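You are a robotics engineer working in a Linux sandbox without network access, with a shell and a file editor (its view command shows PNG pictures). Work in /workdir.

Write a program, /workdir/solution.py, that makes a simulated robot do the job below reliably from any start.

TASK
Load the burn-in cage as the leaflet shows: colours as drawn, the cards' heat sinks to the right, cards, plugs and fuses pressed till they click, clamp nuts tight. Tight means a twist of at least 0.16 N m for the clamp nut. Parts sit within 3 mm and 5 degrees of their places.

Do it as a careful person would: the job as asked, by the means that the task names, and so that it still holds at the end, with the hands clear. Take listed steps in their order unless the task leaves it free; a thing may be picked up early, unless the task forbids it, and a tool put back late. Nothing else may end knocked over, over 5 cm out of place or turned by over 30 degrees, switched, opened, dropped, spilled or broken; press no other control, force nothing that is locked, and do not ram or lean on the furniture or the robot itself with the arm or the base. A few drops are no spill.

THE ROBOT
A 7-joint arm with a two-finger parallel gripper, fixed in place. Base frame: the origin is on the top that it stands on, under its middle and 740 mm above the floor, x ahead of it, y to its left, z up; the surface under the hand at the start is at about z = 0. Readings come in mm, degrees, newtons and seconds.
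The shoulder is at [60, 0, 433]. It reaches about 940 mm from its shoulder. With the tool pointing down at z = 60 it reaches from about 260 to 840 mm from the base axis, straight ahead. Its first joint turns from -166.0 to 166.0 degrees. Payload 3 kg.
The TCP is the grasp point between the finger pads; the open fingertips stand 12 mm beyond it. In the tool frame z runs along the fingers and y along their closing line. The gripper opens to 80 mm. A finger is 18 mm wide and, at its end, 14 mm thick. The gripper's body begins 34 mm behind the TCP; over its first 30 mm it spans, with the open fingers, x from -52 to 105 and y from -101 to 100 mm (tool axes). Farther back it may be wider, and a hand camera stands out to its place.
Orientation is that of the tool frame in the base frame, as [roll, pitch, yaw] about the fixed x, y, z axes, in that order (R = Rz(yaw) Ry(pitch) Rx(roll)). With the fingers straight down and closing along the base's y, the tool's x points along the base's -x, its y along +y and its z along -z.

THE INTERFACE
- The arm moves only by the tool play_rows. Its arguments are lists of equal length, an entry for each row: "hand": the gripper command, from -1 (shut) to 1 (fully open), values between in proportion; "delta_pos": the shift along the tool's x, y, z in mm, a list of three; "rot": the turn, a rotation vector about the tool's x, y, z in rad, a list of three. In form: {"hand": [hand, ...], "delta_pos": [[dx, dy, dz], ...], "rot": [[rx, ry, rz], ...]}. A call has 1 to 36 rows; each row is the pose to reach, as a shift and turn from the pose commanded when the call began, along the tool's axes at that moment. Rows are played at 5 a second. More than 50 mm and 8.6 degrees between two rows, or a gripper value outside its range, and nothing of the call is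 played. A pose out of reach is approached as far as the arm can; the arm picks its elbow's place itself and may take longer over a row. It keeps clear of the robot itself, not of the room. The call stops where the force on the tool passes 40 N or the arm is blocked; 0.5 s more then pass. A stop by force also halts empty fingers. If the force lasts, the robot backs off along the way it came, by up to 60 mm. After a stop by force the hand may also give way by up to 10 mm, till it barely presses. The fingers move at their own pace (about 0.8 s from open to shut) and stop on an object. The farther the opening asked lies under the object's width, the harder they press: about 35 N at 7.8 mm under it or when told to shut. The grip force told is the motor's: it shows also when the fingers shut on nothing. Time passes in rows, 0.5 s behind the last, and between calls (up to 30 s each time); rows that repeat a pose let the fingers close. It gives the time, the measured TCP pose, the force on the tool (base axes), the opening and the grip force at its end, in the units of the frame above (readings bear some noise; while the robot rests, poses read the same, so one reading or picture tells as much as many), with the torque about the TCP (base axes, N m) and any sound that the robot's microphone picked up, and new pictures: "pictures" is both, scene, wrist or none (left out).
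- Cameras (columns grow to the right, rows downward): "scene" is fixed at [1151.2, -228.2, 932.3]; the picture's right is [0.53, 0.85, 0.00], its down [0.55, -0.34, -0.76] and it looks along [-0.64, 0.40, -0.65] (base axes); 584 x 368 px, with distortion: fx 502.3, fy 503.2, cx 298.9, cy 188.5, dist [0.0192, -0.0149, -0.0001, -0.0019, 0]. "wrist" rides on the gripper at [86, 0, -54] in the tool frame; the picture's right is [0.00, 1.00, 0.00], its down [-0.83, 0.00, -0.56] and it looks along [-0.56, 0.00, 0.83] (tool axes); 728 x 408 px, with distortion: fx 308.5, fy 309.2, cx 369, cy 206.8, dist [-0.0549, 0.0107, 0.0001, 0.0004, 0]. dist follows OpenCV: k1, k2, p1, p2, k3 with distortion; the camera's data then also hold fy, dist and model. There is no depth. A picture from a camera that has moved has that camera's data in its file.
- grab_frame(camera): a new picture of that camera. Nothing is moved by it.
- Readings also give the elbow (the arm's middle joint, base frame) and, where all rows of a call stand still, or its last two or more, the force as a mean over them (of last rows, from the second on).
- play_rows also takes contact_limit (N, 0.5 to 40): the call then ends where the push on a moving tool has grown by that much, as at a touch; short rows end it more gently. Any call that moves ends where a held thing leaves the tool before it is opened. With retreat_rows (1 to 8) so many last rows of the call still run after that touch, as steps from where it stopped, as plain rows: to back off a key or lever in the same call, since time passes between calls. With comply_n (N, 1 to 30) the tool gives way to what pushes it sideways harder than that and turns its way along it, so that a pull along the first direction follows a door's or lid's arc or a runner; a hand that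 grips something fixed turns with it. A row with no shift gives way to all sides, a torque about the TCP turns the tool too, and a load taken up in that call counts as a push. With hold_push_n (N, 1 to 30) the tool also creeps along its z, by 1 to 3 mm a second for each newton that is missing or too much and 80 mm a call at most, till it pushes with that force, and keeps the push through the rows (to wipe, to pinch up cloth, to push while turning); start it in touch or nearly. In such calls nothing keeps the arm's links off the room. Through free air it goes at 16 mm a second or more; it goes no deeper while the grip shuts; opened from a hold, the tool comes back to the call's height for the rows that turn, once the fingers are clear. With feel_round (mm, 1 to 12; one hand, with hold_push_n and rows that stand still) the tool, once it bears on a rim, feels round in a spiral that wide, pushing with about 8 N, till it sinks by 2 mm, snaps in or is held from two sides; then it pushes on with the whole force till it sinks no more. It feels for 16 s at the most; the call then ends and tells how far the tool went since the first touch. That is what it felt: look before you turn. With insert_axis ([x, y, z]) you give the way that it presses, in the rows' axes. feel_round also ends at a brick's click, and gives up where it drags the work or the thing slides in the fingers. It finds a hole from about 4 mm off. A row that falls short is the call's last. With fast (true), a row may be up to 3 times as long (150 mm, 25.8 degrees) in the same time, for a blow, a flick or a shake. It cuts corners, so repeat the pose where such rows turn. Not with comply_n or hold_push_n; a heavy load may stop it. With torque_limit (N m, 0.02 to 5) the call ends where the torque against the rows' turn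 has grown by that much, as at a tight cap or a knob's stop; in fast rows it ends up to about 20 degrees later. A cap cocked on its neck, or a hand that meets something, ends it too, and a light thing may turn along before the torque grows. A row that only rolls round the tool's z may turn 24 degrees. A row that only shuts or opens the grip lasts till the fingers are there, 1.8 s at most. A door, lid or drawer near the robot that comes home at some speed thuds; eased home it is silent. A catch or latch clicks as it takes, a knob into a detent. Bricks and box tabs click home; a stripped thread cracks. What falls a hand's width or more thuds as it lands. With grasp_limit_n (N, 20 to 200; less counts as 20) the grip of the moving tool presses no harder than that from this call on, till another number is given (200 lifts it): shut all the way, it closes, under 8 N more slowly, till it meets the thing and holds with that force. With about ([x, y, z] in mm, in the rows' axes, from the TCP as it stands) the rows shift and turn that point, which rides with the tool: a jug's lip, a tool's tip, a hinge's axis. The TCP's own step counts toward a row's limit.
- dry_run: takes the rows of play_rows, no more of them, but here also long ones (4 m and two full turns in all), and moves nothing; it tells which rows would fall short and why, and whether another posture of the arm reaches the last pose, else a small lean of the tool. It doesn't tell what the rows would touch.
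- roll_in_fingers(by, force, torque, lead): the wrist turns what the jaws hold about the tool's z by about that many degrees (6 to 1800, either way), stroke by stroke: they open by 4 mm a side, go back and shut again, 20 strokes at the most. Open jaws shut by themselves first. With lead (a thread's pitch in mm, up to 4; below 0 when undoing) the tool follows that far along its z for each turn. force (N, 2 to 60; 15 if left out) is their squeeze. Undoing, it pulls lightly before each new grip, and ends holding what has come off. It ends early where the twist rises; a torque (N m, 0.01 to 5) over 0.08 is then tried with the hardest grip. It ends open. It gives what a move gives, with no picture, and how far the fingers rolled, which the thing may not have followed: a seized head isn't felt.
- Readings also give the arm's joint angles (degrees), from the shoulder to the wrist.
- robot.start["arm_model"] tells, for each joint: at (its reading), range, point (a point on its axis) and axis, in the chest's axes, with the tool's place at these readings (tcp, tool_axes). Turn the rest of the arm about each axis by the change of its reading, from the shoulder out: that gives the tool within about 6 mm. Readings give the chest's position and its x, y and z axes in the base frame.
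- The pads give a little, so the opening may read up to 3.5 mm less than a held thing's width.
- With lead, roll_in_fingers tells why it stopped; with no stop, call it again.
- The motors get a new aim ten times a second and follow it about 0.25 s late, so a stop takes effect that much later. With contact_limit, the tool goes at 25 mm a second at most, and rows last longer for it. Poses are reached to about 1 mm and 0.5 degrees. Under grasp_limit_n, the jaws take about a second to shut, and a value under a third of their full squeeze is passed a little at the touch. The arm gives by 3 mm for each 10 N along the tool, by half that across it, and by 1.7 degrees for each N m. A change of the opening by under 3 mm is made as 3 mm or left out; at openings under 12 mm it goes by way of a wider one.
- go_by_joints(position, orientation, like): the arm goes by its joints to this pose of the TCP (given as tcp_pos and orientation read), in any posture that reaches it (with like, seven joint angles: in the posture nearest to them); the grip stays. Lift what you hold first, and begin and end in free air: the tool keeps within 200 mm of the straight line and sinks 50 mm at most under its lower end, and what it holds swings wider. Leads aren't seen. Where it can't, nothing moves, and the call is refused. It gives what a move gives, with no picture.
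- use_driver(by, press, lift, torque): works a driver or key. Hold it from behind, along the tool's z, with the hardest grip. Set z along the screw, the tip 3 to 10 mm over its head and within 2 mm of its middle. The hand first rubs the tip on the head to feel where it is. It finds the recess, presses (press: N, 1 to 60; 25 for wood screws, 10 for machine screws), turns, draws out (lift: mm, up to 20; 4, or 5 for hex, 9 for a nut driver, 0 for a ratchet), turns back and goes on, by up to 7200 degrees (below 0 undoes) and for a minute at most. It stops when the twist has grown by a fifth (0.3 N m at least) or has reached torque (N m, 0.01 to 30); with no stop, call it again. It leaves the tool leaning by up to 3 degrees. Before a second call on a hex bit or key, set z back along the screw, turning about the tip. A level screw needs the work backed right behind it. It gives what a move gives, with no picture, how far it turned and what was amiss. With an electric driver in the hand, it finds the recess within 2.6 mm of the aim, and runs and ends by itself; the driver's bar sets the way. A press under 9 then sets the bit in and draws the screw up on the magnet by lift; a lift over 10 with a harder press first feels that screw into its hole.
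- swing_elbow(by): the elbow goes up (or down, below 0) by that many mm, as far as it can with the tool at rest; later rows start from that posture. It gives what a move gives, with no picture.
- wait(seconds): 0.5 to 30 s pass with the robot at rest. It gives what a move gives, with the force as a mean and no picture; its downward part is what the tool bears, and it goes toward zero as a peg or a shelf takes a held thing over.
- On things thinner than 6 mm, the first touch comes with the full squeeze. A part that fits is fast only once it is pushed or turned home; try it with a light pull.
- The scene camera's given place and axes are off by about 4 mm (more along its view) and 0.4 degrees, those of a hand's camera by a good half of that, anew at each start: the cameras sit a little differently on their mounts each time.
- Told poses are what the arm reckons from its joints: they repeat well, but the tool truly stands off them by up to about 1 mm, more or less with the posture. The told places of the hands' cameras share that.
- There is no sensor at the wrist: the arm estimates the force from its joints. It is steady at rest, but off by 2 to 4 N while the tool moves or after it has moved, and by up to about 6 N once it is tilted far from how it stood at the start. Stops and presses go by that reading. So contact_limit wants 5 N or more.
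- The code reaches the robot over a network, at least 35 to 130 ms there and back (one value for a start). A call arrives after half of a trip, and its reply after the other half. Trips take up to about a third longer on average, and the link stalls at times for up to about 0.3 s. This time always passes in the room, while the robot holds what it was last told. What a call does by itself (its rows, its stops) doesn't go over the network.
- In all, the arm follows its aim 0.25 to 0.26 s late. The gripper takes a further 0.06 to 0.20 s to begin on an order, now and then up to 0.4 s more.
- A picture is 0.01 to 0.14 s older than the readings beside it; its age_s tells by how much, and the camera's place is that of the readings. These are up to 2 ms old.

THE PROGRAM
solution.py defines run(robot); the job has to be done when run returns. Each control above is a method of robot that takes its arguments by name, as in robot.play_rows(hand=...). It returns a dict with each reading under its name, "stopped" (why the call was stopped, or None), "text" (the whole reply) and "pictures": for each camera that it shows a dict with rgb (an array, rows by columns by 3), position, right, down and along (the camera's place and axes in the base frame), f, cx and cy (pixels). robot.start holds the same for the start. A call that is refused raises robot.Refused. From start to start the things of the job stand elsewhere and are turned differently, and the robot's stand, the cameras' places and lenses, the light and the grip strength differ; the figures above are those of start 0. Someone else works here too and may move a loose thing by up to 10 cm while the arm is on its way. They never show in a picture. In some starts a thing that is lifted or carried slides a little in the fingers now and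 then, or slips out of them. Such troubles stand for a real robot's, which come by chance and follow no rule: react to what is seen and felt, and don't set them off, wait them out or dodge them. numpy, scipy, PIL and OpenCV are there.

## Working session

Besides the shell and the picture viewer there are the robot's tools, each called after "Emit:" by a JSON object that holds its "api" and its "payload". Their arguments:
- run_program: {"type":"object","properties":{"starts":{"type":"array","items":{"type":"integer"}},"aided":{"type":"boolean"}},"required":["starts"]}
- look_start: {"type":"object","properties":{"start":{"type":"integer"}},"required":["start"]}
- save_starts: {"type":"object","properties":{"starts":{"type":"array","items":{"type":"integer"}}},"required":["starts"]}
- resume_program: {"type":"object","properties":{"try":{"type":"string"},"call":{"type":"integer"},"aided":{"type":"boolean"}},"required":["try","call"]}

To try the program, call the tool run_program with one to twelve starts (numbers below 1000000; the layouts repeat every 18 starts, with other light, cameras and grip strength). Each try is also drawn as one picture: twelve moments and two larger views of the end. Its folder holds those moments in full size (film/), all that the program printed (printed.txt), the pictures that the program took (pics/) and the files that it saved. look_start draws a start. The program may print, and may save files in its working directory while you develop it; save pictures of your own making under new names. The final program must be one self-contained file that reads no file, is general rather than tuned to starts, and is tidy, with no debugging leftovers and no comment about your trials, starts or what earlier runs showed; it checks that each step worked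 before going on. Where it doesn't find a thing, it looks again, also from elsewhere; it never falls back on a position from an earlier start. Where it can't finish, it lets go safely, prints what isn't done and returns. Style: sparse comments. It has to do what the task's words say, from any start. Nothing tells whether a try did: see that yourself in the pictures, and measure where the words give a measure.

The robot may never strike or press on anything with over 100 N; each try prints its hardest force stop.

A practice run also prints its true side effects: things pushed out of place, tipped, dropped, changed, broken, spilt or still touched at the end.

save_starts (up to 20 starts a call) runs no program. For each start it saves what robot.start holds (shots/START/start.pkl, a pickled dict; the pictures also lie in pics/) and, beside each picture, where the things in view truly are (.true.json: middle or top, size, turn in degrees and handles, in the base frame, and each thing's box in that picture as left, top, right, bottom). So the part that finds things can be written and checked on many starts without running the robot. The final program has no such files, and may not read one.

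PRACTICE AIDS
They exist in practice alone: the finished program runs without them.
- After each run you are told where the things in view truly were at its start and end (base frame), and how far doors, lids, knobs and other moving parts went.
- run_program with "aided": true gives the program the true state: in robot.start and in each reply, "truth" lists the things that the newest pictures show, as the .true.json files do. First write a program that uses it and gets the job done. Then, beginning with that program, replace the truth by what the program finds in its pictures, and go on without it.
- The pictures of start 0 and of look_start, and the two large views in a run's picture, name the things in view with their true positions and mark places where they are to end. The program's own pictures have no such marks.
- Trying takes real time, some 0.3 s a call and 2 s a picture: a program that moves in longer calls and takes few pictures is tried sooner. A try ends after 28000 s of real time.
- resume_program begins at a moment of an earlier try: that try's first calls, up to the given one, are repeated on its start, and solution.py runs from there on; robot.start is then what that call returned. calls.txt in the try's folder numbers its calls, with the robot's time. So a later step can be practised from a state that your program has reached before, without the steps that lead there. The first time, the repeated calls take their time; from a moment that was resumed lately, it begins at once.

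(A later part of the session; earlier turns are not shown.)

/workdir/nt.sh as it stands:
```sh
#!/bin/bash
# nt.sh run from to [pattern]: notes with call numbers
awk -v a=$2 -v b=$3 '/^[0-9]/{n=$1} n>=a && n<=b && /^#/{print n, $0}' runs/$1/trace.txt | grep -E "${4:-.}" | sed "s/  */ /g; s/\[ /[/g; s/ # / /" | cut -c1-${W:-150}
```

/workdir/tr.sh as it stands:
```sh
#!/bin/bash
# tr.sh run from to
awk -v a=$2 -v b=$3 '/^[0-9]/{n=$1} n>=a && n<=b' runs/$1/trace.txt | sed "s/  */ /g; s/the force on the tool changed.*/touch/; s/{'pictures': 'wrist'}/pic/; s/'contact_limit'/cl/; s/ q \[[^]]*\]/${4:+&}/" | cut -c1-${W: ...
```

Emit:
{"api": "run_program", "payload": {"starts": [180,183,185,186,187,188,190,192,193,195,196,197], "aided": true}}

```text
start 180: the program ran to its end; ended at 1600 s after 808 calls; force stops 0; side effects: none; picture: runs/020_start180/film.png
truly, at the start (base frame, mm): card guide middle [-3.0, 383.0, 33.0], turned 0.0 degrees; card guide middle [-3.0, 439.0, 33.0], turned 180.0 degrees; hold-down bar middle [515.0, 357.0, 20.0], turned 0.0 degrees; red driver card middle [10.0, 305.0, 50.0], turned 0.0 degrees; red load plug middle [480.0, 215.0, 23.0], turned 0.0 degrees; blue driver card middle [-98.0, 305.0, 50.0], turned 0.0 degrees; blue load plug middle [530.0, 277.0, 23.0], turned 0.0 degrees; yellow driver card middle [46.0, 305.0, 50.0], turned 0.0 degrees; yellow load plug middle [436.0, 236.0, 16.0], turned 0.0 degrees; yellow driver card middle [-62.0, 305.0, 50.0], turned 0.0 degrees; yellow load plug middle [480.0, 277.0, 23.0], turned 0.0 degrees; red driver card middle [82.0, 305.0, 50.0], turned 0.0 degrees; red load plug middle [416.0, 282.0, 16.0], turned 19.0 degrees; blue driver card middle [-26.0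, 305.0, 50.0], turned 0.0 degrees; blue load plug middle [495.0, 158.0, 8.0], turned -44.0 degrees; cartridge fuse middle [617.0, 158.0, 5.0], turned 50.0 degrees
truly, at the end (base frame, mm): card guide middle [255.0, 366.0, 57.0], turned 180.0 degrees; card guide middle [255.0, 282.0, 57.0], turned 0.0 degrees; hold-down bar middle [515.0, 357.0, 20.0], turned 0.0 degrees; red driver card middle [176.0, 325.0, 74.0], turned 0.0 degrees; blue driver card middle [337.0, 324.0, 74.0], turned 0.0 degrees; yellow driver card middle [240.0, 325.0, 74.0], turned 0.0 degrees; yellow load plug middle [271.0, 246.0, 50.0], turned -180.0 degrees; yellow driver card middle [273.0, 324.0, 74.0], turned 0.0 degrees; red driver card middle [304.0, 324.0, 74.0], turned 0.0 degrees; red load plug middle [303.0, 246.0, 50.0], turned 0.0 degrees; blue driver card middle [208.0, 325.0, 74.0], turned 0.0 degrees; blue load plug middle [335.0, 246.0, 50.0], turned 0.0 degrees; cartridge fuse middle [617.0, 158.0, 5.0], turned 50.0 degrees; cartridge fuse middle [403.0, 228.0, 13.0], turned 36.0 degrees; clamp nut middle [400.0, 462.0, 15.0], turned 22.0 degrees; clamp nut middle [524.0, 460.0, 15.0], turned -1.0 degrees
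! 435 the fuse has slid too far in the fingers
! 495 the fuse has slid too far in the fingers
! 557 the fuse has slid too far in the fingers
! 617 the fuse has slid too far in the fingers
! 681 the fuse has slid too far in the fingers
! 738 the fuse has slid too far in the fingers
! 801 the fuse has slid too far in the fingers
! 805 a part could not be set down
Stopped because a part could not be set down. Not done: fuse, fuse, bar, nut, nut.
calls 808 cpu 290

start 183: the program ran to its end; ended at 1412 s after 587 calls; force stops 0; side effects: none; picture: runs/020_start183/film.png
truly, at the start (base frame, mm): card guide middle [97.0, 383.0, 33.0], turned 0.0 degrees; card guide middle [97.0, 439.0, 33.0], turned 180.0 degrees; hold-down bar middle [615.0, 357.0, 20.0], turned 0.0 degrees; red driver card middle [110.0, 305.0, 50.0], turned 0.0 degrees; red load plug middle [580.0, 215.0, 23.0], turned 0.0 degrees; blue driver card middle [2.0, 305.0, 50.0], turned 0.0 degrees; blue load plug middle [676.0, 311.0, 16.0], turned 91.0 degrees; yellow driver card middle [146.0, 305.0, 50.0], turned 0.0 degrees; yellow load plug middle [523.0, 163.0, 8.0], turned -6.0 degrees; yellow driver card middle [38.0, 305.0, 50.0], turned 0.0 degrees; yellow load plug middle [570.0, 275.0, 16.0], turned 69.0 degrees; red driver card middle [182.0, 305.0, 50.0], turned 0.0 degrees; red load plug middle [523.0, 292.0, 16.0], turned -120.0 degrees; blue driver card middle [74.0, 305.0, 50.0], turned 0.0 degrees; blue load plug middle [621.0, 207.0, 16.0], turned -177.0 degrees; cartridge fuse middle [741.0, 200.0, 13.0], turned -54.0 degrees
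truly, at the end (base frame, mm): card guide middle [356.0, 366.0, 57.0], turned 180.0 degrees; card guide middle [355.0, 281.0, 57.0], turned 0.0 degrees; hold-down bar middle [356.0, 324.0, 119.0], turned 180.0 degrees; red driver card middle [404.0, 324.0, 74.0], turned 0.0 degrees; red load plug middle [275.0, 247.0, 50.0], turned 180.0 degrees; blue driver card middle [309.0, 324.0, 74.0], turned 0.0 degrees; blue load plug middle [435.0, 246.0, 50.0], turned 0.0 degrees; yellow driver card middle [373.0, 324.0, 74.0], turned 0.0 degrees; yellow load plug middle [371.0, 246.0, 50.0], turned 0.0 degrees; yellow driver card middle [340.0, 325.0, 74.0], turned 0.0 degrees; yellow load plug middle [339.0, 246.0, 50.0], turned 0.0 degrees; red driver card middle [276.0, 325.0, 74.0], turned 0.0 degrees; red load plug middle [403.0, 246.0, 50.0], turned 180.0 degrees; blue driver card middle [437.0, 324.0, 74.0], turned 0.0 degrees; blue load plug middle [307.0, 247.0, 50.0], turned 0.0 degrees; cartridge fuse middle [310.0, 212.0, 41.0], turned 0.0 degrees
! 195 the red plug is not where it was
The cage is loaded.
calls 587 cpu 221

start 185: the program ran to its end; ended at 1408 s after 535 calls; force stops 0; side effects: none; picture: runs/020_start185/film.png
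truly, at the start (base frame, mm): card guide middle [753.0, 267.0, 33.0], turned -180.0 degrees; card guide middle [753.0, 211.0, 33.0], turned 0.0 degrees; hold-down bar middle [235.0, 293.0, 20.0], turned -180.0 degrees; red driver card middle [740.0, 345.0, 50.0], turned -180.0 degrees; red load plug middle [280.0, 412.0, 16.0], turned 58.0 degrees; blue driver card middle [848.0, 345.0, 50.0], turned -180.0 degrees; blue load plug middle [220.0, 373.0, 23.0], turned -180.0 degrees; yellow driver card middle [704.0, 345.0, 50.0], turned -180.0 degrees; yellow load plug middle [333.0, 406.0, 16.0], turned 137.0 degrees; yellow driver card middle [812.0, 345.0, 50.0], turned -180.0 degrees; yellow load plug middle [258.0, 339.0, 16.0], turned 139.0 degrees; red driver card middle [668.0, 345.0, 50.0], turned -180.0 degrees; red load plug middle [307.0, 331.0, 16.0], turned 172.0 degrees; blue driver card middle [776.0, 345.0, 50.0], turned -180.0 degrees; blue load plug middle [235.0, 459.0, 16.0], turned 43.0 degrees; cartridge fuse middle [141.0, 542.0, 5.0], turned -172.0 degrees
truly, at the end (base frame, mm): card guide middle [495.0, 284.0, 57.0], turned 0.0 degrees; card guide middle [495.0, 369.0, 57.0], turned 180.0 degrees; hold-down bar middle [495.0, 327.0, 119.0], turned 180.0 degrees; red driver card middle [574.0, 327.0, 74.0], turned 180.0 degrees; red load plug middle [575.0, 403.0, 50.0], turned 0.0 degrees; blue driver card middle [414.0, 327.0, 74.0], turned 180.0 degrees; blue load plug middle [543.0, 403.0, 50.0], turned 180.0 degrees; yellow driver card middle [510.0, 327.0, 74.0], turned 180.0 degrees; yellow load plug middle [511.0, 403.0, 50.0], turned 180.0 degrees; yellow driver card middle [478.0, 327.0, 74.0], turned 180.0 degrees;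 yellow load plug middle [479.0, 403.0, 50.0], turned 180.0 degrees; red driver card middle [446.0, 327.0, 74.0], turned -180.0 degrees; red load plug middle [447.0, 403.0, 50.0], turned 180.0 degrees; blue driver card middle [542.0, 327.0, 74.0], turned 180.0 degrees; blue load plug middle [415.0, 403.0, 50.0], turned 180.0 degrees; cartridge fuse middle [540.0, 438.0, 41.0], turned 180.0 degrees
The cage is loaded.
calls 535 cpu 212

start 186: the simulator could not run this start; take another

start 187: the program ran to its end; ended at 1176 s after 639 calls; force stops 0; side effects: bi fuse1 is still touched; picture: runs/020_start187/film.png
truly, at the start (base frame, mm): card guide middle [-3.0, 383.0, 33.0], turned 0.0 degrees; card guide middle [-3.0, 439.0, 33.0], turned 180.0 degrees; hold-down bar middle [515.0, 357.0, 20.0], turned 0.0 degrees; red driver card middle [10.0, 305.0, 50.0], turned 0.0 degrees; red load plug middle [492.0, 223.0, 16.0], turned -51.0 degrees; blue driver card middle [-98.0, 305.0, 50.0], turned 0.0 degrees; blue load plug middle [534.0, 252.0, 16.0], turned -122.0 degrees; yellow driver card middle [46.0, 305.0, 50.0], turned 0.0 degrees; yellow load plug middle [450.0, 178.0, 16.0], turned -78.0 degrees; yellow driver card middle [-62.0, 305.0, 50.0], turned 0.0 degrees; yellow load plug middle [483.0, 286.0, 16.0], turned 139.0 degrees; red driver card middle [82.0, 305.0, 50.0], turned 0.0 degrees; red load plug middle [415.0, 283.0, 16.0], turned 35.0 degrees; blue driver card middle [-26.0, 305.0, 50.0], turned 0.0 degrees; blue load plug middle [565.0, 186.0, 16.0], turned -94.0 degrees; cartridge fuse middle [639.0, 178.0, 13.0], turned -168.0 degrees
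truly, at the end (base frame, mm): card guide middle [256.0, 366.0, 57.0], turned 180.0 degrees; card guide middle [256.0, 281.0, 57.0], turned 0.0 degrees; hold-down bar middle [515.0, 357.0, 20.0], turned 0.0 degrees; red driver card middle [177.0, 325.0, 74.0], turned 0.0 degrees; red load plug middle [303.0, 247.0, 50.0], turned 0.0 degrees; blue driver card middle [337.0, 324.0, 74.0], turned 0.0 degrees; blue load plug middle [207.0, 247.0, 50.0], turned 0.0 degrees; yellow driver card middle [241.0, 325.0, 74.0], turned 0.0 degrees; yellow load plug middle [239.0, 247.0, 50.0], turned 0.0 degrees; yellow driver card middle [273.0, 325.0, 74.0], turned 0.0 degrees; yellow load plug middle [271.0, 247.0, 50.0], turned 180.0 degrees; red driver card middle [305.0, 325.0, 74.0], turned 0.0 degrees; red load plug middle [175.0, 247.0, 50.0], turned 180.0 degrees; blue driver card middle [208.0, 324.0, 74.0], turned 0.0 degrees; blue load plug middle [335.0, 247.0, 50.0], turned 0.0 degrees; cartridge fuse middle [210.0, 212.0, 41.0], turned 0.0 degrees
! 246 the blue plug is not where it was
! 488 the fuse has slid too far in the fingers
! 575 the fuse has slid too far in the fingers
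! 583 a part could not be set down
! 590 a part could not be set down
! 597 a part could not be set down
! 604 a part could not be set down
! 611 a part could not be set down
! 618 a part could not be set down
! 625 a part could not be set down
Stopped because a part could not be set down. Not done: fuse, bar, nut, nut.
calls 639 cpu 231

start 188: the program ran to its end; ended at 1308 s after 550 calls; force stops 0; side effects: none; picture: runs/020_start188/film.png
truly, at the start (base frame, mm): card guide middle [753.0, 267.0, 33.0], turned -180.0 degrees; card guide middle [753.0, 211.0, 33.0], turned 0.0 degrees; hold-down bar middle [235.0, 293.0, 20.0], turned -180.0 degrees; red driver card middle [740.0, 345.0, 50.0], turned -180.0 degrees; red load plug middle [241.0, 484.0, 13.0], turned 90.0 degrees; blue driver card middle [848.0, 345.0, 50.0], turned -180.0 degrees; blue load plug middle [220.0, 373.0, 23.0], turned -180.0 degrees; yellow driver card middle [704.0, 345.0, 50.0], turned -180.0 degrees; yellow load plug middle [286.0, 418.0, 16.0], turned 15.0 degrees; yellow driver card middle [812.0, 345.0, 50.0], turned -180.0 degrees; yellow load plug middle [270.0, 373.0, 23.0], turned -180.0 degrees; red driver card middle [668.0, 345.0, 50.0], turned -180.0 degrees; red load plug middle [308.0, 360.0, 16.0], turned -179.0 degrees; blue driver card middle [776.0, 345.0, 50.0], turned -180.0 degrees; blue load plug middle [200.0, 416.0, 16.0], turned 127.0 degrees; cartridge fuse middle [149.0, 532.0, 5.0], turned -11.0 degrees
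truly, at the end (base frame, mm): card guide middle [496.0, 284.0, 57.0], turned 0.0 degrees; card guide middle [496.0, 368.0, 57.0], turned -180.0 degrees; hold-down bar middle [496.0, 326.0, 119.0], turned -180.0 degrees; red driver card middle [574.0, 327.0, 74.0], turned -180.0 degrees; red load plug middle [575.0, 403.0, 50.0], turned 0.0 degrees; blue driver card middle [414.0, 326.0, 74.0], turned 180.0 degrees; blue load plug middle [543.0, 403.0, 50.0], turned 180.0 degrees; yellow driver card middle [510.0, 326.0, 74.0], turned 180.0 degrees; yellow load plug middle [479.0, 403.0, 50.0], turned 0.0 degrees; yellow driver card middle [478.0, 327.0, 74.0], turned 180.0 degrees; yellow load plug middle [511.0, 403.0, 50.0], turned 180.0 degrees; red driver card middle [447.0, 327.0, 74.0], turned -180.0 degrees; red load plug middle [447.0, 403.0, 50.0], turned 180.0 degrees; blue driver card middle [543.0, 327.0, 74.0], turned 180.0 degrees; blue load plug middle [415.0, 403.0, 50.0], turned -180.0 degrees; cartridge fuse middle [541.0, 438.0, 41.0], turned 180.0 degrees
! 428 no fuse lay where it could be gripped
The cage is loaded.
calls 550 cpu 181

start 190: the program ran to its end; ended at 1569 s after 625 calls; force stops 0; side effects: none; picture: runs/020_start190/film.png
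truly, at the start (base frame, mm): card guide middle [97.0, 383.0, 33.0], turned 0.0 degrees; card guide middle [97.0, 439.0, 33.0], turned 180.0 degrees; hold-down bar middle [615.0, 357.0, 20.0], turned 0.0 degrees; red driver card middle [110.0, 305.0, 50.0], turned 0.0 degrees; red load plug middle [606.0, 211.0, 16.0], turned -145.0 degrees; blue driver card middle [2.0, 305.0, 50.0], turned 0.0 degrees; blue load plug middle [630.0, 277.0, 23.0], turned 0.0 degrees; yellow driver card middle [146.0, 305.0, 50.0], turned 0.0 degrees; yellow load plug middle [515.0, 203.0, 16.0], turned 169.0 degrees; yellow driver card middle [38.0, 305.0, 50.0], turned 0.0 degrees; yellow load plug middle [586.0, 297.0, 16.0], turned -156.0 degrees; red driver card middle [182.0, 305.0, 50.0], turned 0.0 degrees; red load plug middle [542.0, 321.0, 16.0], turned -41.0 degrees; blue driver card middle [74.0, 305.0, 50.0], turned 0.0 degrees; blue load plug middle [648.0, 193.0, 16.0], turned -117.0 degrees; cartridge fuse middle [732.0, 151.0, 5.0], turned -156.0 degrees
truly, at the end (base frame, mm): card guide middle [355.0, 281.0, 57.0], turned 0.0 degrees; card guide middle [355.0, 366.0, 57.0], turned 180.0 degrees; hold-down bar middle [355.0, 323.0, 119.0], turned 0.0 degrees; red driver card middle [404.0, 324.0, 74.0], turned 0.0 degrees; red load plug middle [275.0, 247.0, 50.0], turned 180.0 degrees; blue driver card middle [308.0, 325.0, 74.0], turned 0.0 degrees; blue load plug middle [307.0, 247.0, 50.0], turned -1.0 degrees; yellow driver card middle [373.0, 324.0, 74.0], turned 0.0 degrees; yellow load plug middle [339.0, 246.0, 50.0], turned 179.0 degrees; yellow driver card middle [340.0, 324.0, 74.0], turned 0.0 degrees; yellow load plug middle [371.0, 246.0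, 50.0], turned 180.0 degrees; red driver card middle [276.0, 325.0, 74.0], turned 0.0 degrees; red load plug middle [403.0, 246.0, 50.0], turned 0.0 degrees; blue driver card middle [436.0, 324.0, 74.0], turned 0.0 degrees; blue load plug middle [435.0, 246.0, 50.0], turned 0.0 degrees; cartridge fuse middle [309.0, 212.0, 41.0], turned 0.0 degrees
! 47 the guide slipped out of the fingers
! 541 the nut was not gripped well
The cage is loaded.
calls 625 cpu 271

start 192: the program ran to its end; ended at 1387 s after 583 calls; force stops 0; side effects: none; picture: runs/020_start192/film.png
truly, at the start (base frame, mm): card guide middle [-3.0, 383.0, 33.0], turned 0.0 degrees; card guide middle [-3.0, 439.0, 33.0], turned 180.0 degrees; hold-down bar middle [515.0, 357.0, 20.0], turned 0.0 degrees; red driver card middle [10.0, 305.0, 50.0], turned 0.0 degrees; red load plug middle [457.0, 160.0, 12.0], turned -102.0 degrees; blue driver card middle [-98.0, 305.0, 50.0], turned 0.0 degrees; blue load plug middle [530.0, 277.0, 23.0], turned 0.0 degrees; yellow driver card middle [46.0, 305.0, 50.0], turned 0.0 degrees; yellow load plug middle [361.0, 160.0, 12.0], turned -90.0 degrees; yellow driver card middle [-62.0, 305.0, 50.0], turned 0.0 degrees; yellow load plug middle [479.0, 215.0, 16.0], turned -53.0 degrees; red driver card middle [82.0, 305.0, 50.0], turned 0.0 degrees; red load plug middle [430.0, 277.0, 23.0], turned 0.0 degrees; blue driver card middle [-26.0, 305.0, 50.0], turned 0.0 degrees; blue load plug middle [530.0, 185.0, 16.0], turned -93.0 degrees; cartridge fuse middle [632.0, 179.0, 13.0], turned -47.0 degrees
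truly, at the end (base frame, mm): card guide middle [256.0, 366.0, 57.0], turned 180.0 degrees; card guide middle [255.0, 282.0, 57.0], turned 0.0 degrees; hold-down bar middle [256.0, 324.0, 119.0], turned 180.0 degrees; red driver card middle [177.0, 324.0, 74.0], turned 0.0 degrees; red load plug middle [303.0, 246.0, 50.0], turned 0.0 degrees; blue driver card middle [337.0, 324.0, 74.0], turned 0.0 degrees; blue load plug middle [207.0, 246.0, 50.0], turned 180.0 degrees; yellow driver card middle [241.0, 324.0, 74.0], turned 0.0 degrees; yellow load plug middle [271.0, 246.0, 50.0], turned 0.0 degrees; yellow driver card middle [273.0, 324.0, 74.0], turned 0.0 degrees; yellow load plug middle [239.0, 246.0, 50.0], turned 0.0 degrees; red driver card middle [305.0, 324.0, 74.0], turned 0.0 degrees; red load plug middle [175.0, 246.0, 50.0], turned 0.0 degrees; blue driver card middle [208.0, 324.0, 74.0], turned 0.0 degrees; blue load plug middle [335.0, 246.0, 50.0], turned 0.0 degrees; cartridge fuse middle [211.0, 211.0, 41.0], turned 0.0 degrees
! 55 the guide slipped out of the fingers
The cage is loaded.
calls 583 cpu 212

start 193: the program ran to its end; ended at 1560 s after 613 calls; force stops 0; side effects: none; picture: runs/020_start193/film.png
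truly, at the start (base frame, mm): card guide middle [97.0, 383.0, 33.0], turned 0.0 degrees; card guide middle [97.0, 439.0, 33.0], turned 180.0 degrees; hold-down bar middle [615.0, 357.0, 20.0], turned 0.0 degrees; red driver card middle [110.0, 305.0, 50.0], turned 0.0 degrees; red load plug middle [561.0, 178.0, 16.0], turned -97.0 degrees; blue driver card middle [2.0, 305.0, 50.0], turned 0.0 degrees; blue load plug middle [630.0, 277.0, 23.0], turned 0.0 degrees; yellow driver card middle [146.0, 305.0, 50.0], turned 0.0 degrees; yellow load plug middle [519.0, 177.0, 16.0], turned -109.0 degrees; yellow driver card middle [38.0, 305.0, 50.0], turned 0.0 degrees; yellow load plug middle [580.0, 277.0, 23.0], turned 0.0 degrees; red driver card middle [182.0, 305.0, 50.0], turned 0.0 degrees; red load plug middle [524.0, 314.0, 16.0], turned 75.0 degrees; blue driver card middle [74.0, 305.0, 50.0], turned 0.0 degrees; blue load plug middle [624.0, 240.0, 16.0], turned 134.0 degrees; cartridge fuse middle [729.0, 194.0, 13.0], turned -165.0 degrees
truly, at the end (base frame, mm): card guide middle [356.0, 366.0, 57.0], turned 180.0 degrees; card guide middle [356.0, 281.0, 57.0], turned 0.0 degrees; hold-down bar middle [357.0, 323.0, 119.0], turned 180.0 degrees; red driver card middle [405.0, 324.0, 74.0], turned 0.0 degrees; red load plug middle [276.0, 247.0, 50.0], turned 180.0 degrees; blue driver card middle [309.0, 324.0, 74.0], turned 0.0 degrees; blue load plug middle [308.0, 247.0, 50.0], turned 0.0 degrees; yellow driver card middle [374.0, 325.0, 74.0], turned 0.0 degrees; yellow load plug middle [372.0, 247.0, 50.0], turned -180.0 degrees; yellow driver card middle [341.0, 325.0, 74.0], turned 0.0 degrees; yellow load plug middle [340.0, 247.0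, 50.0], turned 0.0 degrees; red driver card middle [277.0, 325.0, 74.0], turned 0.0 degrees; red load plug middle [404.0, 247.0, 50.0], turned -180.0 degrees; blue driver card middle [438.0, 325.0, 74.0], turned 0.0 degrees; blue load plug middle [436.0, 247.0, 50.0], turned 0.0 degrees; cartridge fuse middle [311.0, 212.0, 41.0], turned 0.0 degrees
! 426 the fuse did not click home
! 571 a nut did not come tight
The cage is loaded.
calls 613 cpu 216

start 195: the simulator could not run this start; take another

start 196: the program ran to its end; ended at 1412 s after 610 calls; force stops 0; side effects: none; picture: runs/020_start196/film.png
truly, at the start (base frame, mm): card guide middle [753.0, 267.0, 33.0], turned -180.0 degrees; card guide middle [753.0, 211.0, 33.0], turned 0.0 degrees; hold-down bar middle [235.0, 293.0, 20.0], turned -180.0 degrees; red driver card middle [740.0, 345.0, 50.0], turned -180.0 degrees; red load plug middle [268.0, 468.0, 16.0], turned 80.0 degrees; blue driver card middle [848.0, 345.0, 50.0], turned -180.0 degrees; blue load plug middle [240.0, 341.0, 16.0], turned 12.0 degrees; yellow driver card middle [704.0, 345.0, 50.0], turned -180.0 degrees; yellow load plug middle [320.0, 435.0, 23.0], turned -180.0 degrees; yellow driver card middle [812.0, 345.0, 50.0], turned -180.0 degrees; yellow load plug middle [270.0, 373.0, 23.0], turned -180.0 degrees; red driver card middle [668.0, 345.0, 50.0], turned -180.0 degrees; red load plug middle [320.0, 373.0, 23.0], turned -180.0 degrees; blue driver card middle [776.0, 345.0, 50.0], turned -180.0 degrees; blue load plug middle [220.0, 435.0, 23.0], turned -180.0 degrees; cartridge fuse middle [107.0, 429.0, 13.0], turned 156.0 degrees
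truly, at the end (base frame, mm): card guide middle [495.0, 284.0, 57.0], turned 0.0 degrees; card guide middle [495.0, 369.0, 57.0], turned -180.0 degrees; hold-down bar middle [495.0, 327.0, 119.0], turned 0.0 degrees; red driver card middle [574.0, 327.0, 74.0], turned -180.0 degrees; red load plug middle [447.0, 403.0, 50.0], turned 0.0 degrees; blue driver card middle [414.0, 326.0, 74.0], turned -180.0 degrees; blue load plug middle [415.0, 403.0, 50.0], turned -180.0 degrees; yellow driver card middle [510.0, 327.0, 74.0], turned 180.0 degrees; yellow load plug middle [511.0, 403.0, 50.0], turned -180.0 degrees; yellow driver card middle [478.0, 327.0, 74.0], turned -180.0 degrees; yellow load plug middle [479.0, 403.0, 50.0], turned -180.0 degrees; red driver card middle [446.0, 327.0, 74.0], turned 180.0 degrees; red load plug middle [575.0, 403.0, 50.0], turned 180.0 degrees; blue driver card middle [542.0, 327.0, 74.0], turned -180.0 degrees; blue load plug middle [543.0, 403.0, 50.0], turned -180.0 degrees; cartridge fuse middle [540.0, 438.0, 41.0], turned -180.0 degrees
! 419 no nut was found within reach
! 446 no nut was found within reach
! 473 no nut was found within reach
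! 500 no nut was found within reach
! 527 no nut was found within reach
! 554 no nut was found within reach
! 581 no nut was found within reach
! 608 no nut was found within reach
Stopped because no nut was found within reach. Not done: nut.
calls 610 cpu 282

start 197: the simulator could not run this start; take another
```

```bash
cd /workdir; ls runs | grep 020; ./nt.sh 020_start180 380 500 | head -70
```

```text
020_start180
020_start183
020_start185
020_start186
020_start187
020_start188
020_start190
020_start192
020_start193
020_start195
020_start196
020_start197
380 set down [-0.1 -0.51 -0.24]
382 CHECKPOINT 382 step 13
382 move blue plug 27 [253, -81, 25] yaw-0 lean27/0 w24+10 c2.1 [243, -75, 39] yaw-120 lean-53/0 w24+10 c4.2
387 sight blue plug [240.39 -79.75 15.92] [0.91 0.11] 1.0
388 sight blue plug [240.27 -79.85 15.83] [0.18 0.42] 1.0
395 hold blue plug [-0.36 0.85] 6.2 1.0
397 set down [-0.05 0.08 -0.92]
399 CHECKPOINT 399 step 13
399 move blue plug 7 [241, -81, 42] yaw-30 lean8/0 w16+10 c0.1 [80, -42, 70] yaw-90 lean8/0 w16+3 c6.6
403 sight blue plug [242.95 -74.64 22.98] [6.07 0.27] 1.0
403 CHECKPOINT 403 step 13
403 move blue plug 7 [244, -75, 42] yaw-30 lean8/-0 w16+10 c0.1 [80, -42, 70] yaw-90 lean8/0 w16+3 c6.6
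405 sight blue plug [243.03 -74.58 22.98] [0.11 0.17] 1.0
406 sight blue plug [243.09 -74.63 22.9 ] [0.12 0.04] 1.0
411 hold blue plug [0.44 0.35] -0.0 0.65
411 board [-0.08 -1.1 -0.24] -0.05 0.92
412 hold blue plug [0.06 0. ] -0.1 0.91
412 board [0. -1.18 -0.08] -0.05 0.95
414 set in blue plug [-0.49 -0.09 0.65]
415 pushed -0.6456578674393043 1
418 sits blue plug [0.29 -1.27 -0.52] [0.36 0.09 0.2 ] 0.93
418 CHECKPOINT 418 step 14
418 move fuse 13 [375, -23, 23] yaw136 lean-0/-0 w10+10 c1.0 [-45, -78, 53] yaw0 lean-0/-18 w10+5 c11.7
421 sight fuse [374.25 -23.46 13.15] [0.66 0.4 ] 0.85
422 sight fuse [374.17 -23.47 13.14] [0.08 0.03] 0.87
434 hold fuse [-0.32 -1.12] -7.7 0.97
434 board [-0.42 0.62 -0.08] -0.04 0.91
435 hold fuse [-0.03 -0.01] -0.0 0.82
435 board [-0.4 0.45 -0.16] -0.08 0.94
435 TROUBLE the fuse has slid too far in the fingers
441 hold fuse [-1.44 3.05] 6.5 0.95
443 set down [0.84 0.42 -0.81]
453 board [-0.68 -0.32 0.33] -0.13 0.9
453 sits fuse [0. 0. 0.] [0. 0. 0.] 0.0
474 stock 19 ff[375,-22,13]0.61 ff[361,-130,5]0.53 bb[260,69,20]0.75 nn[269,172,15]0.75 nn[145,175,15]0.60
474 CHECKPOINT 474 step 14
474 move fuse 23 [375, -22, 23] yaw-44 lean0/0 w10+10 c1.1 [-45, -78, 53] yaw-0 lean0/-18 w10+5 c21.7
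477 sight fuse [375.03 -21.79 13.16] [0.38 1.04] 0.88
478 sight fuse [375.07 -21.8 13.17] [0.04 0.05] 0.85
494 hold fuse [-0.12 -1.75] -6.7 0.97
494 board [-0.4 0.71 -0.09] -0.01 0.89
495 hold fuse [-0. -0.01] 0.0 0.82
495 board [-0.62 0.51 -0.33] -0.16 0.95
495 TROUBLE the fuse has slid too far in the fingers
```

```bash
cd /workdir && ./nt.sh 020_start187 400 600 | head -90; echo; ./nt.sh 020_start196 380 446; ./nt.sh 020_start196 0 40 stock
```

```text
406 hold red plug [-1.48 1.26] 3.6 1.0
408 set down [0.23 0.28 -1.75]
410 CHECKPOINT 410 step 12
410 move red plug 7 [212, -66, 42] yaw-30 lean8/0 w16+10 c0.1 [48, -42, 70] yaw-90 lean8/0 w16+3 c6.6
414 sight red plug [212.64 -62.01 22.99] [3.63 0.13] 1.0
414 CHECKPOINT 414 step 12
414 move red plug 7 [214, -63, 42] yaw-30 lean8/0 w16+10 c0.1 [48, -42, 70] yaw-90 lean8/0 w16+3 c6.6
416 sight red plug [212.46 -61.74 22.99] [0.32 0.09] 1.0
417 sight red plug [212.39 -61.93 22.98] [0.2 0.11] 1.0
422 hold red plug [0.08 0.05] -0.0 0.71
422 board [0.24 -0.39 0.02] 0.11 0.86
423 hold red plug [0.01 -0.02] -0.0 0.95
423 board [-0. -0.8 0.1] 0.01 0.96
425 set in red plug [0.31 -0.25 0.64]
426 pushed 0.040567318010275244 1
429 sits red plug [0.21 -0.69 0.02] [0.42 -0.06 0.2 ] 0.93
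429 CHECKPOINT 429 step 13
429 move blue plug 29 [312, -87, 25] yaw84 lean27/-0 w24+10 c3.1 [243, -75, 39] yaw-120 lean-53/0 w24+10 c4.2
434 sight blue plug [310.5 -100.28 15.95] [0.32 0.33] 1.0
435 sight blue plug [310.36 -100.24 16.03] [0.17 0.34] 0.96
442 hold blue plug [-4.11 3.19] 1.0 1.0
444 set down [-0.04 0.01 -2.61]
446 CHECKPOINT 446 step 13
446 move blue plug 7 [241, -81, 42] yaw-30 lean8/0 w16+10 c0.1 [80, -42, 70] yaw-90 lean8/0 w16+3 c6.6
450 sight blue plug [241.3 -77.36 23. ] [2.95 2.5 ] 1.0
450 CHECKPOINT 450 step 13
450 move blue plug 7 [243, -78, 42] yaw-28 lean8/-0 w16+10 c0.1 [80, -42, 70] yaw-90 lean8/0 w16+3 c6.6
452 sight blue plug [241.66 -77.36 23. ] [0.36 0.08] 1.0
453 sight blue plug [241.15 -77.21 23.03] [0.53 0.04] 0.96
458 hold blue plug [0.07 0.04] -0.0 0.68
458 board [0.17 -0.39 -0.01] 0.06 0.89
459 hold blue plug [0.01 -0.01] -0.0 0.87
459 board [0.18 -0.72 -0.36] 0.06 0.97
461 set in blue plug [-0.02 -0.01 1.05]
462 pushed -0.2521349917827109 1
465 sits blue plug [0.17 -0.46 -0.18] [0.15 -0.23 -0.05] 0.93
465 CHECKPOINT 465 step 14
465 move fuse 13 [384, -108, 23] yaw12 lean0/-0 w10+10 c1.0 [-45, -78, 53] yaw0 lean-0/-18 w10+5 c12.0
468 sight fuse [384.56 -108.21 13.15] [0.27 0.24] 0.93
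469 sight fuse [384.58 -108.33 13.15] [0.12 0.18] 0.88
487 hold fuse [-1.73 -0.04] -5.3 0.97
487 board [0.12 -1.78 -0.23] 0.01 0.86
487 cage moved [0.11 -1.78] 0.006305143128631405
488 hold fuse [-0.01 -0.03] 0.0 0.83
488 board [-0.22 0.12 -0.11] -0.0 0.94
488 TROUBLE the fuse has slid too far in the fingers
494 hold fuse [0.02 -0.02] 0.0 0.83
496 set down [-1.02 0.49 1.06]
507 board [0.17 0.87 -0. ] 0.03 0.86
507 sits fuse [0. 0. 0.] [0. 0. 0.] 0.0
528 stock 19 ff[385,-107,13]0.71 ff[409,-44,5]0.56 bb[260,71,20]0.91 nn[163,155,15]0.89 nn[247,205,7]0.66
528 CHECKPOINT 528 step 14
528 move fuse 23 [385, -107, 23] yaw-168 lean0/0 w10+10 c1.0 [-45, -80, 53] yaw0 lean0/-18 w10+5 c21.9
531 sight fuse [385.5 -107.02 13.14] [0.23 0.05] 0.9
532 sight fuse [385.55 -107.18 13.14] [0.16 0.08] 0.84
546 hold fuse [-0.07 -0.07] 0.0 0.83
546 board [-0.05 -0.03 -0.13] -0.01 0.89
547 hold fuse [-0.15 -0.12] 0.0 0.86
547 board [0.15 -0. -0.23] -0.02 0.95
549 set in fuse [-0.12 0.13 3.14]
551 press way [-45, -77, 59] yaw-120 lean-8/0 w0+0 c13.9
557 press 10 0.7 0
558 press 22 0.6 0
559 press 35 -0.5 1
561 sits fuse [0.35 0.81 0.42] [-0.04 0.04 -0.02] 0.88
561 CHECKPOINT 561 step 15
561 move fuse 9 [409, -44, 15] yaw-162 lean0/0 w10+10 c1.0 [45, -80, 53] yaw-180 lean-0/18 w10+5 c8.0
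566 sight fuse [409.99 -44.16 5.27] [0.91 3.45] 0.72
567 sight fuse [410.24 -44.02 5.16] [0.31 2.97] 0.64
574 hold fuse [0.29 -3.15] 13.0 0.82
574 board [0.02 0.51 -0.12] -0.07 0.93
575 hold fuse [2.47 -1.7 ] 0.1 0.86
575 board [-0.31 0.84 -0.12] 0.04 0.97
575 TROUBLE the fuse has slid too far in the fingers
579 hold fuse [0.04 0.12] 0.3 0.63
581 set down [0.37 -0.05 4.48]
582 set down [0.37 -0.05 4.48]
583 TROUBLE a part could not be set down
586 hold fuse [-0.03 -0.02] 0.0 0.63
588 set down [0. -0.19 4.42]
589 set down [0.1 -0.09 4.42]
590 TROUBLE a part could not be set down
593 hold fuse [-0.06 -0.05] 0.0 0.7
595 set down [0.38 0.03 4.48]
596 set down [0.28 0.03 4.48]
597 TROUBLE a part could not be set down
600 hold fuse [-0.03 -0.02] 0.0 0.65

380 hold bar [-0. -0.16] 0.1 0.91
380 board [-0.05 0.15 -0.06] 0.15 0.76
382 set in bar [-0.55 -0.56 -0.46]
385 sits bar [0.28 -0.45 -1.07] [0.13 0.05 0.06] 0.97
385 CHECKPOINT 385 step 17
385 move nut 20 [105, 165, 26] yaw-104 lean-15/-0 w23+10 c5.1 [178, 143, 26] yaw45 lean-15/0 w23+10 c0.3
389 sight nut [103.75 162.06 15.01] [0.42 2.41] 1.0
390 sight nut [103.56 161.62 14.98] [0.48 7.53] 0.97
397 hold nut [0.66 -1.11] 0.3 1.0
399 set down [-0.76 -0.09 0.83]
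401 CHECKPOINT 401 step 17
401 move nut 0 [179, 145, 26] yaw75 lean-0/0 w23+10 c0.0 [-108, 37, 140] yaw105 lean-0/0 w23+10 c0.0
403 sight nut [178.62 144.46 15. ] [0.77 3.14] 1.0
404 sight nut [178.73 144.46 15.01] [0.11 0.65] 1.0
411 hold nut [-0.19 -0.21] -0.0 1.0
411 board [-0.31 0.38 -0.02] -0.03 0.93
412 hold nut [0. -0.05] -0.0 0.82
412 board [-0.46 0.27 0.08] -0.0 0.94
414 set in nut [0.1 -0.28 3.9 ]
415 rolled 1100.0 143.3 None
416 rolled 1080.0 142.8 None
417 rolled 2.0 142.8 the twist at the wrist rose to the torque asked for
419 sits nut [-0.28 0.74 -0.43] [-0.03 -0.2 -0.15] 1.0
419 CHECKPOINT 419 step 18
419 TROUBLE no nut was found within reach
425 board [0.05 -2.13 0.15] 0.02 0.9
425 cage moved [0.21 -1.43] 0.022960925342680395
425 sits nut [0.78 0.44 4.51] [-0.15 0.22 0. ] 0.21
446 stock 19 nn[272,202,7]0.48
446 CHECKPOINT 446 step 18
446 TROUBLE no nut was found within reach
38 stock 19 gg[-257,153,33]0.47 gg[-257,98,33]0.47 rc[-246,19,50]0.59 yc[-209,19,50]0.58 rc[-173,19,50]0.56 yc[-318,19,50]0.53 bc[-354,19,50]0.52 bc[-
```

```bash
cd /workdir && ls -la runs/020_start186 runs/020_start195 runs/020_start197 | head -40; for s in 186 195 197; do tail -2 runs/020_start$s/trace.txt 2>/dev/null | cut -c1-200; done; W=600 ./nt.sh 020_start196 0 40 stock; cat d16.py d6.py d24.py; dmesg 2>/dev/null | tail -5
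```

```text
runs/020_start186:
total 252
drwxr-xr-x  4 agent agent   4096 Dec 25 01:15 .
drwxr-xr-x 90 agent agent   4096 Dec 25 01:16 ..
drwxr-xr-x  2 agent agent  32768 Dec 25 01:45 .link
drwxr-xr-x  2 agent agent  12288 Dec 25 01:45 pics
-rw-r--r--  1 agent agent     54 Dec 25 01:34 printed.txt
-rw-r--r--  1 agent agent 118410 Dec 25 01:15 solution.py
-rw-r--r--  1 agent agent  72628 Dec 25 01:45 trace.txt

runs/020_start195:
total 244
drwxr-xr-x  4 agent agent   4096 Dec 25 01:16 .
drwxr-xr-x 90 agent agent   4096 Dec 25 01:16 ..
drwxr-xr-x  2 agent agent  28672 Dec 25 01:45 .link
drwxr-xr-x  2 agent agent  12288 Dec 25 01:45 pics
-rw-r--r--  1 agent agent     84 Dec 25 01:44 printed.txt
-rw-r--r--  1 agent agent 118410 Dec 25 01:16 solution.py
-rw-r--r--  1 agent agent  69059 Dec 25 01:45 trace.txt

runs/020_start197:
total 252
drwxr-xr-x  4 agent agent   4096 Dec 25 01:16 .
drwxr-xr-x 90 agent agent   4096 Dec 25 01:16 ..
drwxr-xr-x  2 agent agent  32768 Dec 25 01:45 .link
drwxr-xr-x  2 agent agent  12288 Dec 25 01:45 pics
-rw-r--r--  1 agent agent    137 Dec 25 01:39 printed.txt
-rw-r--r--  1 agent agent 118410 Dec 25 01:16 solution.py
-rw-r--r--  1 agent agent  70431 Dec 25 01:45 trace.txt
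499 play t958 [256.8 -50.   66.8] F [ 0. -0. -3.] o 19.8 q [  23   46    0  110   -1   23 -156]  
# CHECKPOINT 499 step 15
462 play t886 [169.9 -85.9 174.3] F [-1. -2. -1.] o 79.5 q [ 67  24  -2 125 -13  59 -15] {'pictures': 'wrist'} 
  T blue load plug [ 80.  -39.8  50. ] 180 0
489 play t920 [ 47.9 -41.5 142.3] F [ 1. -0. -2.] o 19.1 q [ 29  18   9 152  30   7  98] {'pictures': 'wrist'} 
  T red load plug [ 48.7 -39.6  50. ] 0 0
38 stock 19 gg[-257,153,33]0.47 gg[-257,98,33]0.47 rc[-246,19,50]0.59 yc[-209,19,50]0.58 rc[-173,19,50]0.56 yc[-318,19,50]0.53 bc[-354,19,50]0.52 bc[-282,19,50]0.50 yp[174,-74,23]0.70 bp[274,-74,23]0.68 rp[226,-107,16]0.61 rp[175,-11,25]0.60 bp[255,20,16]0.55 yp[225,-12,23]0.53 ff[388,-68,13]0.57 ff[329,19,13]0.56 bb[261,68,20]0.63 nn[104,162,15]0.52 nn[273,202,7]0.50
from d6 import *
run=sys.argv[1]; ns=list(map(int,sys.argv[2:]))
b=st(run)[1]; ns=[n for n in ns if n in b] if ns else sorted(b)
log=logof(run); ims=[]
for n in ns:
    r=fat(log[b[n][0]][2])
    for k,p in r['pictures'].items():
        im=(255*(p['rgb'][...,::-1]/255.)**.8).astype(np.uint8); im=cv2.resize(im,(640,359)); cv2.putText(im,str(n),(5,20),0,.7,(255,255,255),2); ims.append(im)
tile(ims,min(len(ims),2 if len(ims)<=4 else 3))
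from d3 import *
KINDS={k.label:k for k in [GUIDE,FUSE,BAR,NUT,*CARDS.values(),*PLUGS.values()]}
def state_at(run,n):
    b=st(run)[1]; return b[n][1]
def next_state(run,n):
    b=st(run)[1]; return b[min(k for k in b if k>n)][1]
def view_at(run,ns):
    log=logof(run); b=st(run)[1]; out=[]
    for n in ns:
        i,a=b[n]; r=fat(log[i][2]); T=a['base']@tool_pose(r); out.append(View(r['pictures']['wrist'],T@a['mount'],T,r['opening'],a['gain']))
    return out
def crop(v,P,h=45,size=400,items=()):
    return draw(v,items,size/(2*h),(P,h),.65)
def arm_at(run,n,key=None):
    """An Arm in the state it had after call n, with the world of the latest picture or checkpoint."""
    log=logof(run); cps,b=st(run); first=min(b); off=first-b[first][0]
    cands=[(k,0,v[1]) for k,v in b.items() if k<=n]+[(k,1,v['arm']) for k,v in cps.items() if k<=n]
    d=dict(max(cands,key=lambda c:c[:2])[2]) if cands else {}
    class R: start=fat(log[0][2])
    arm=Arm(R)
    if d:
        parts=[]
        for v in d.pop('parts'):
            p=Part(KINDS[v['kind']],v['pose']); vars(p).update({**v,'kind':p.kind}); parts.append(p)
        held=d.pop('held'); vars(arm).update(d); arm.parts=parts; arm.held=None if held is None else parts[held]
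    arm.reading=fat(log[n-off if b else n][2]); arm.aim=arm.pose
    return arm
from d6 import *
import sys
def track(run,name,lo=0,hi=99999,near=None):
    log=logof(run); b=st(run)[1]; last=None
    for n in sorted(b):
        if not lo<=n<=hi: continue
        i,a=b[n]; r=log[i][2]
        ts=[(apply(a['base'],t['centre']),t) for t in r.get('truth',[]) if name in t['name']]
        if near is not None: ts=[x for x in ts if norm(x[0][:len(near)]-near)<25]
        s=' '.join(f"{P.round(0).astype(int).tolist()} y{wrap(t['yaw']+heading(a['base'][:,0]),180):.0f} t{t['tilt']}" for P,t in sorted(ts,key=lambda x:x[0][1]))
        if s and s!=last: print(n,s); last=s
if __name__=='__main__':
    track(sys.argv[1],sys.argv[2],int(sys.argv[3]),int(sys.argv[4]),np.array(sys.argv[5:],float) if sys.argv[5:] else None)
```

```bash
cd /workdir && ./tr.sh 020_start180 418 443 | cut -c1-170; ./tr.sh 020_start187 561 583 | cut -c1-170
```

```text
418 play t840 [ 79.4 -43. 142.2] F [-1. 3. 1.] o 19.3 pic 
 T blue load plug [ 79.7 -42. 50. ] 0 0
# sits blue plug [ 0.29 -1.27 -0.52] [0.36 0.09 0.2 ] 0.93
# CHECKPOINT 418 step 14
# move fuse 13 [375, -23, 23] yaw136 lean-0/-0 w10+10 c1.0 [-45, -78, 53] yaw0 lean-0/-18 w10+5 c11.7
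419 go_b t844 [374.2 -23.7 142.5] F [-3. 0. -0.] o 19.3 
420 go_b t846 [374.5 -23.4 91.9] F [-4. 1. 1.] o 19.3 
421 play t847 [374.6 -23.5 92. ] F [-3. 1. 1.] o 50.2 pic 
 T cartridge fuse [ 361.3 -131.3 5. ] 50 36
# sight fuse [374.25 -23.46 13.15] [0.66 0.4 ] 0.85
422 play t848 [374.1 -23.4 48.6] F [-3. 1. 0.] o 20.2 pic 
 T cartridge fuse [ 361.3 -131.3 5. ] 50 36
# sight fuse [374.17 -23.47 13.14] [0.08 0.03] 0.87
423 play t851 [374.2 -23.6 22.8] F [-2. 1. 2.] o 20.2 {cl: 7} 
424 play t852 [374.3 -23.6 22.7] F [-1. 1. 1.] o 8.6 
425 play t854 [373.6 -23.7 69. ] F [-1. 2. 1.] o 8.6 
426 go_b t856 [339.8 38.2 197. ] F [-1. 2. -0.] o 8.6 
427 go_b t857 [271.9 40.9 294.4] F [-1. 2. -0.] o 8.6 
428 go_b t860 [154. -6.8 290.8] F [ 0. 3. -1.] o 8.6 
429 go_by_joints REFUSED it found no way there; nothing moved
430 go_b t862 [ 66.9 -38.2 256.2] F [-2. 2. 1.] o 8.6 
431 go_b t863 [-45.5 -78.1 221.7] F [-1. 2. 2.] o 8.6 
432 go_b t865 [ -7.2 -68.6 196.9] F [-1. 1. -1.] o 8.6 
433 go_b t867 [-44.7 -78. 111.9] F [-1. 4. 1.] o 8.6 
434 play t868 [-44.8 -78. 111.7] F [-1. 3. 0.] o 8.6 pic 
 T blue load plug [-48.3 -40.5 50. ] 180 0
# hold fuse [-0.32 -1.12] -7.7 0.97
# board [-0.42 0.62 -0.08] -0.04 0.91
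435 play t870 [-45.9 -77.3 67.2] F [-3. 2. 1.] o 8.6 pic 
 T blue load plug [-48.3 -40.5 50. ] 180 0
# hold fuse [-0.03 -0.01] -0.0 0.82
# board [-0.4 0.45 -0.16] -0.08 0.94
# TROUBLE the fuse has slid too far in the fingers
436 play t873 [-46.1 -77.7 157.3] F [-2. 2. 1.] o 8.6 
437 go_b t877 [187.5 47.3 157.4] F [-2. 4. 1.] o 8.6 
438 go_b t879 [280.2 43.6 144.7] F [-3. 2. 1.] o 8.6 
439 go_b t881 [375.2 -23.2 125.2] F [-5. 1. 2.] o 8.6 
440 go_b t882 [375.2 -23.5 75.2] F [-2. 1. 2.] o 8.6 
441 play t883 [375.1 -23.5 75.1] F [-2. 1. 2.] o 8.6 pic 
 T cartridge fuse [ 361.3 -131.3 5. ] 50 36
# hold fuse [-1.44 3.05] 6.5 0.95
442 play t885 [372.9 -21.3 44. ] F [-2. 2. -0.] o 8.6 
443 play t888 [374.2 -21.7 23.9] F [-2. 3. 0.] o 8.6 {cl: 5} stopped in row 12: touch
# set down [ 0.84 0.42 -0.81]
561 play t1020 [-46.6 -75.9 122.8] F [ 1. -1. -1.] o 0.0 pic 
 T blue load plug [-48.5 -40.8 50. ] 0 0
# sits fuse [0.35 0.81 0.42] [-0.04 0.04 -0.02] 0.88
# CHECKPOINT 561 step 15
# move fuse 9 [409, -44, 15] yaw-162 lean0/0 w10+10 c1.0 [45, -80, 53] yaw-180 lean-0/18 w10+5 c8.0
562 go_b t1023 [-37.9 -63.2 172.8] F [-0. -2. -1.] o 0.0 
563 go_b t1024 [114.6 -29.9 194.8] F [ 1. -2. -2.] o 0.0 
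564 go_b t1026 [233. -16.8 184.2] F [ 0. -1. -2.] o 0.0 
565 go_b t1028 [408.7 -43.6 84.4] F [ 1. -0. -1.] o 0.0 
566 play t1030 [408.7 -43.7 84.5] F [ 2. -1. -1.] o 49.6 pic 
 T hold-down bar [259.1 70.5 20. ] 0 0
# sight fuse [409.99 -44.16 5.27] [0.91 3.45] 0.72
567 play t1032 [409.7 -43.6 40.8] F [ 1. -1. -0.] o 19.6 pic 
 T hold-down bar [259.1 70.5 20. ] 0 0
# sight fuse [410.24 -44.02 5.16] [0.31 2.97] 0.64
568 play t1034 [409.7 -43.2 14.4] F [ 1. -1. 0.] o 19.6 {cl: 7} 
569 play t1036 [409.6 -43.1 14.3] F [ 1. -1. 0.] o 9.0 
570 play t1038 [409.4 -43.7 61.1] F [ 1. -1. -1.] o 9.0 
571 go_b t1040 [240.6 5.1 130.7] F [ 2. -0. 0.] o 9.0 
572 go_b t1043 [ 45.3 -79.7 160.3] F [ 1. -1. 0.] o 9.0 
573 go_b t1044 [ 45.6 -80.6 111.3] F [ 2. -1. 2.] o 9.0 
574 play t1045 [ 45.5 -80.4 111.5] F [ 2. -1. 2.] o 9.0 pic 
 T red load plug [ 47.5 -40.4 50. ] 0 0
# hold fuse [ 0.29 -3.15] 13.0 0.82
# board [ 0.02 0.51 -0.12] -0.07 0.93
575 play t1048 [ 44.8 -79.1 64.2] F [ 2. -0. -0.] o 9.0 pic 
 T red load plug [ 47.5 -40.4 50. ] 0 0
# hold fuse [ 2.47 -1.7 ] 0.1 0.86
# board [-0.31 0.84 -0.12] 0.04 0.97
# TROUBLE the fuse has slid too far in the fingers
576 play t1051 [ 45.1 -79. 155.1] F [ 1. 1. -2.] o 9.0 
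577 go_b t1054 [262.5 -46.6 126. ] F [ 2. 0. -0.] o 9.0 
578 go_b t1057 [412.3 -44.4 63.5] F [ 1. -0. -0.] o 9.0 
579 play t1058 [412.1 -44.4 63.4] F [ 1. -0. -0.] o 9.0 pic 
 T hold-down bar [259.1 70.5 20. ] 0 0
# hold fuse [0.04 0.12] 0.3 0.63
580 play t1059 [412.1 -44.1 28.3] F [ 1. 0. -0.] o 9.0 
581 play t1062 [412.4 -44.2 14.6] F [ 1. -0. -0.] o 9.0 {cl: 5} stopped in row 10: touch
# set down [ 0.37 -0.05 4.48]
582 play t1064 [412.4 -44.2 14.6] F [ 2. -1. -0.] o 9.0 {cl: 5} stopped in row 3: touch
# set down [ 0.37 -0.05 4.48]
583 play t1065 [412. -44.6 51.9] F [ 2. 1. -1.] o 9.0 
# TROUBLE a part could not be set down
```

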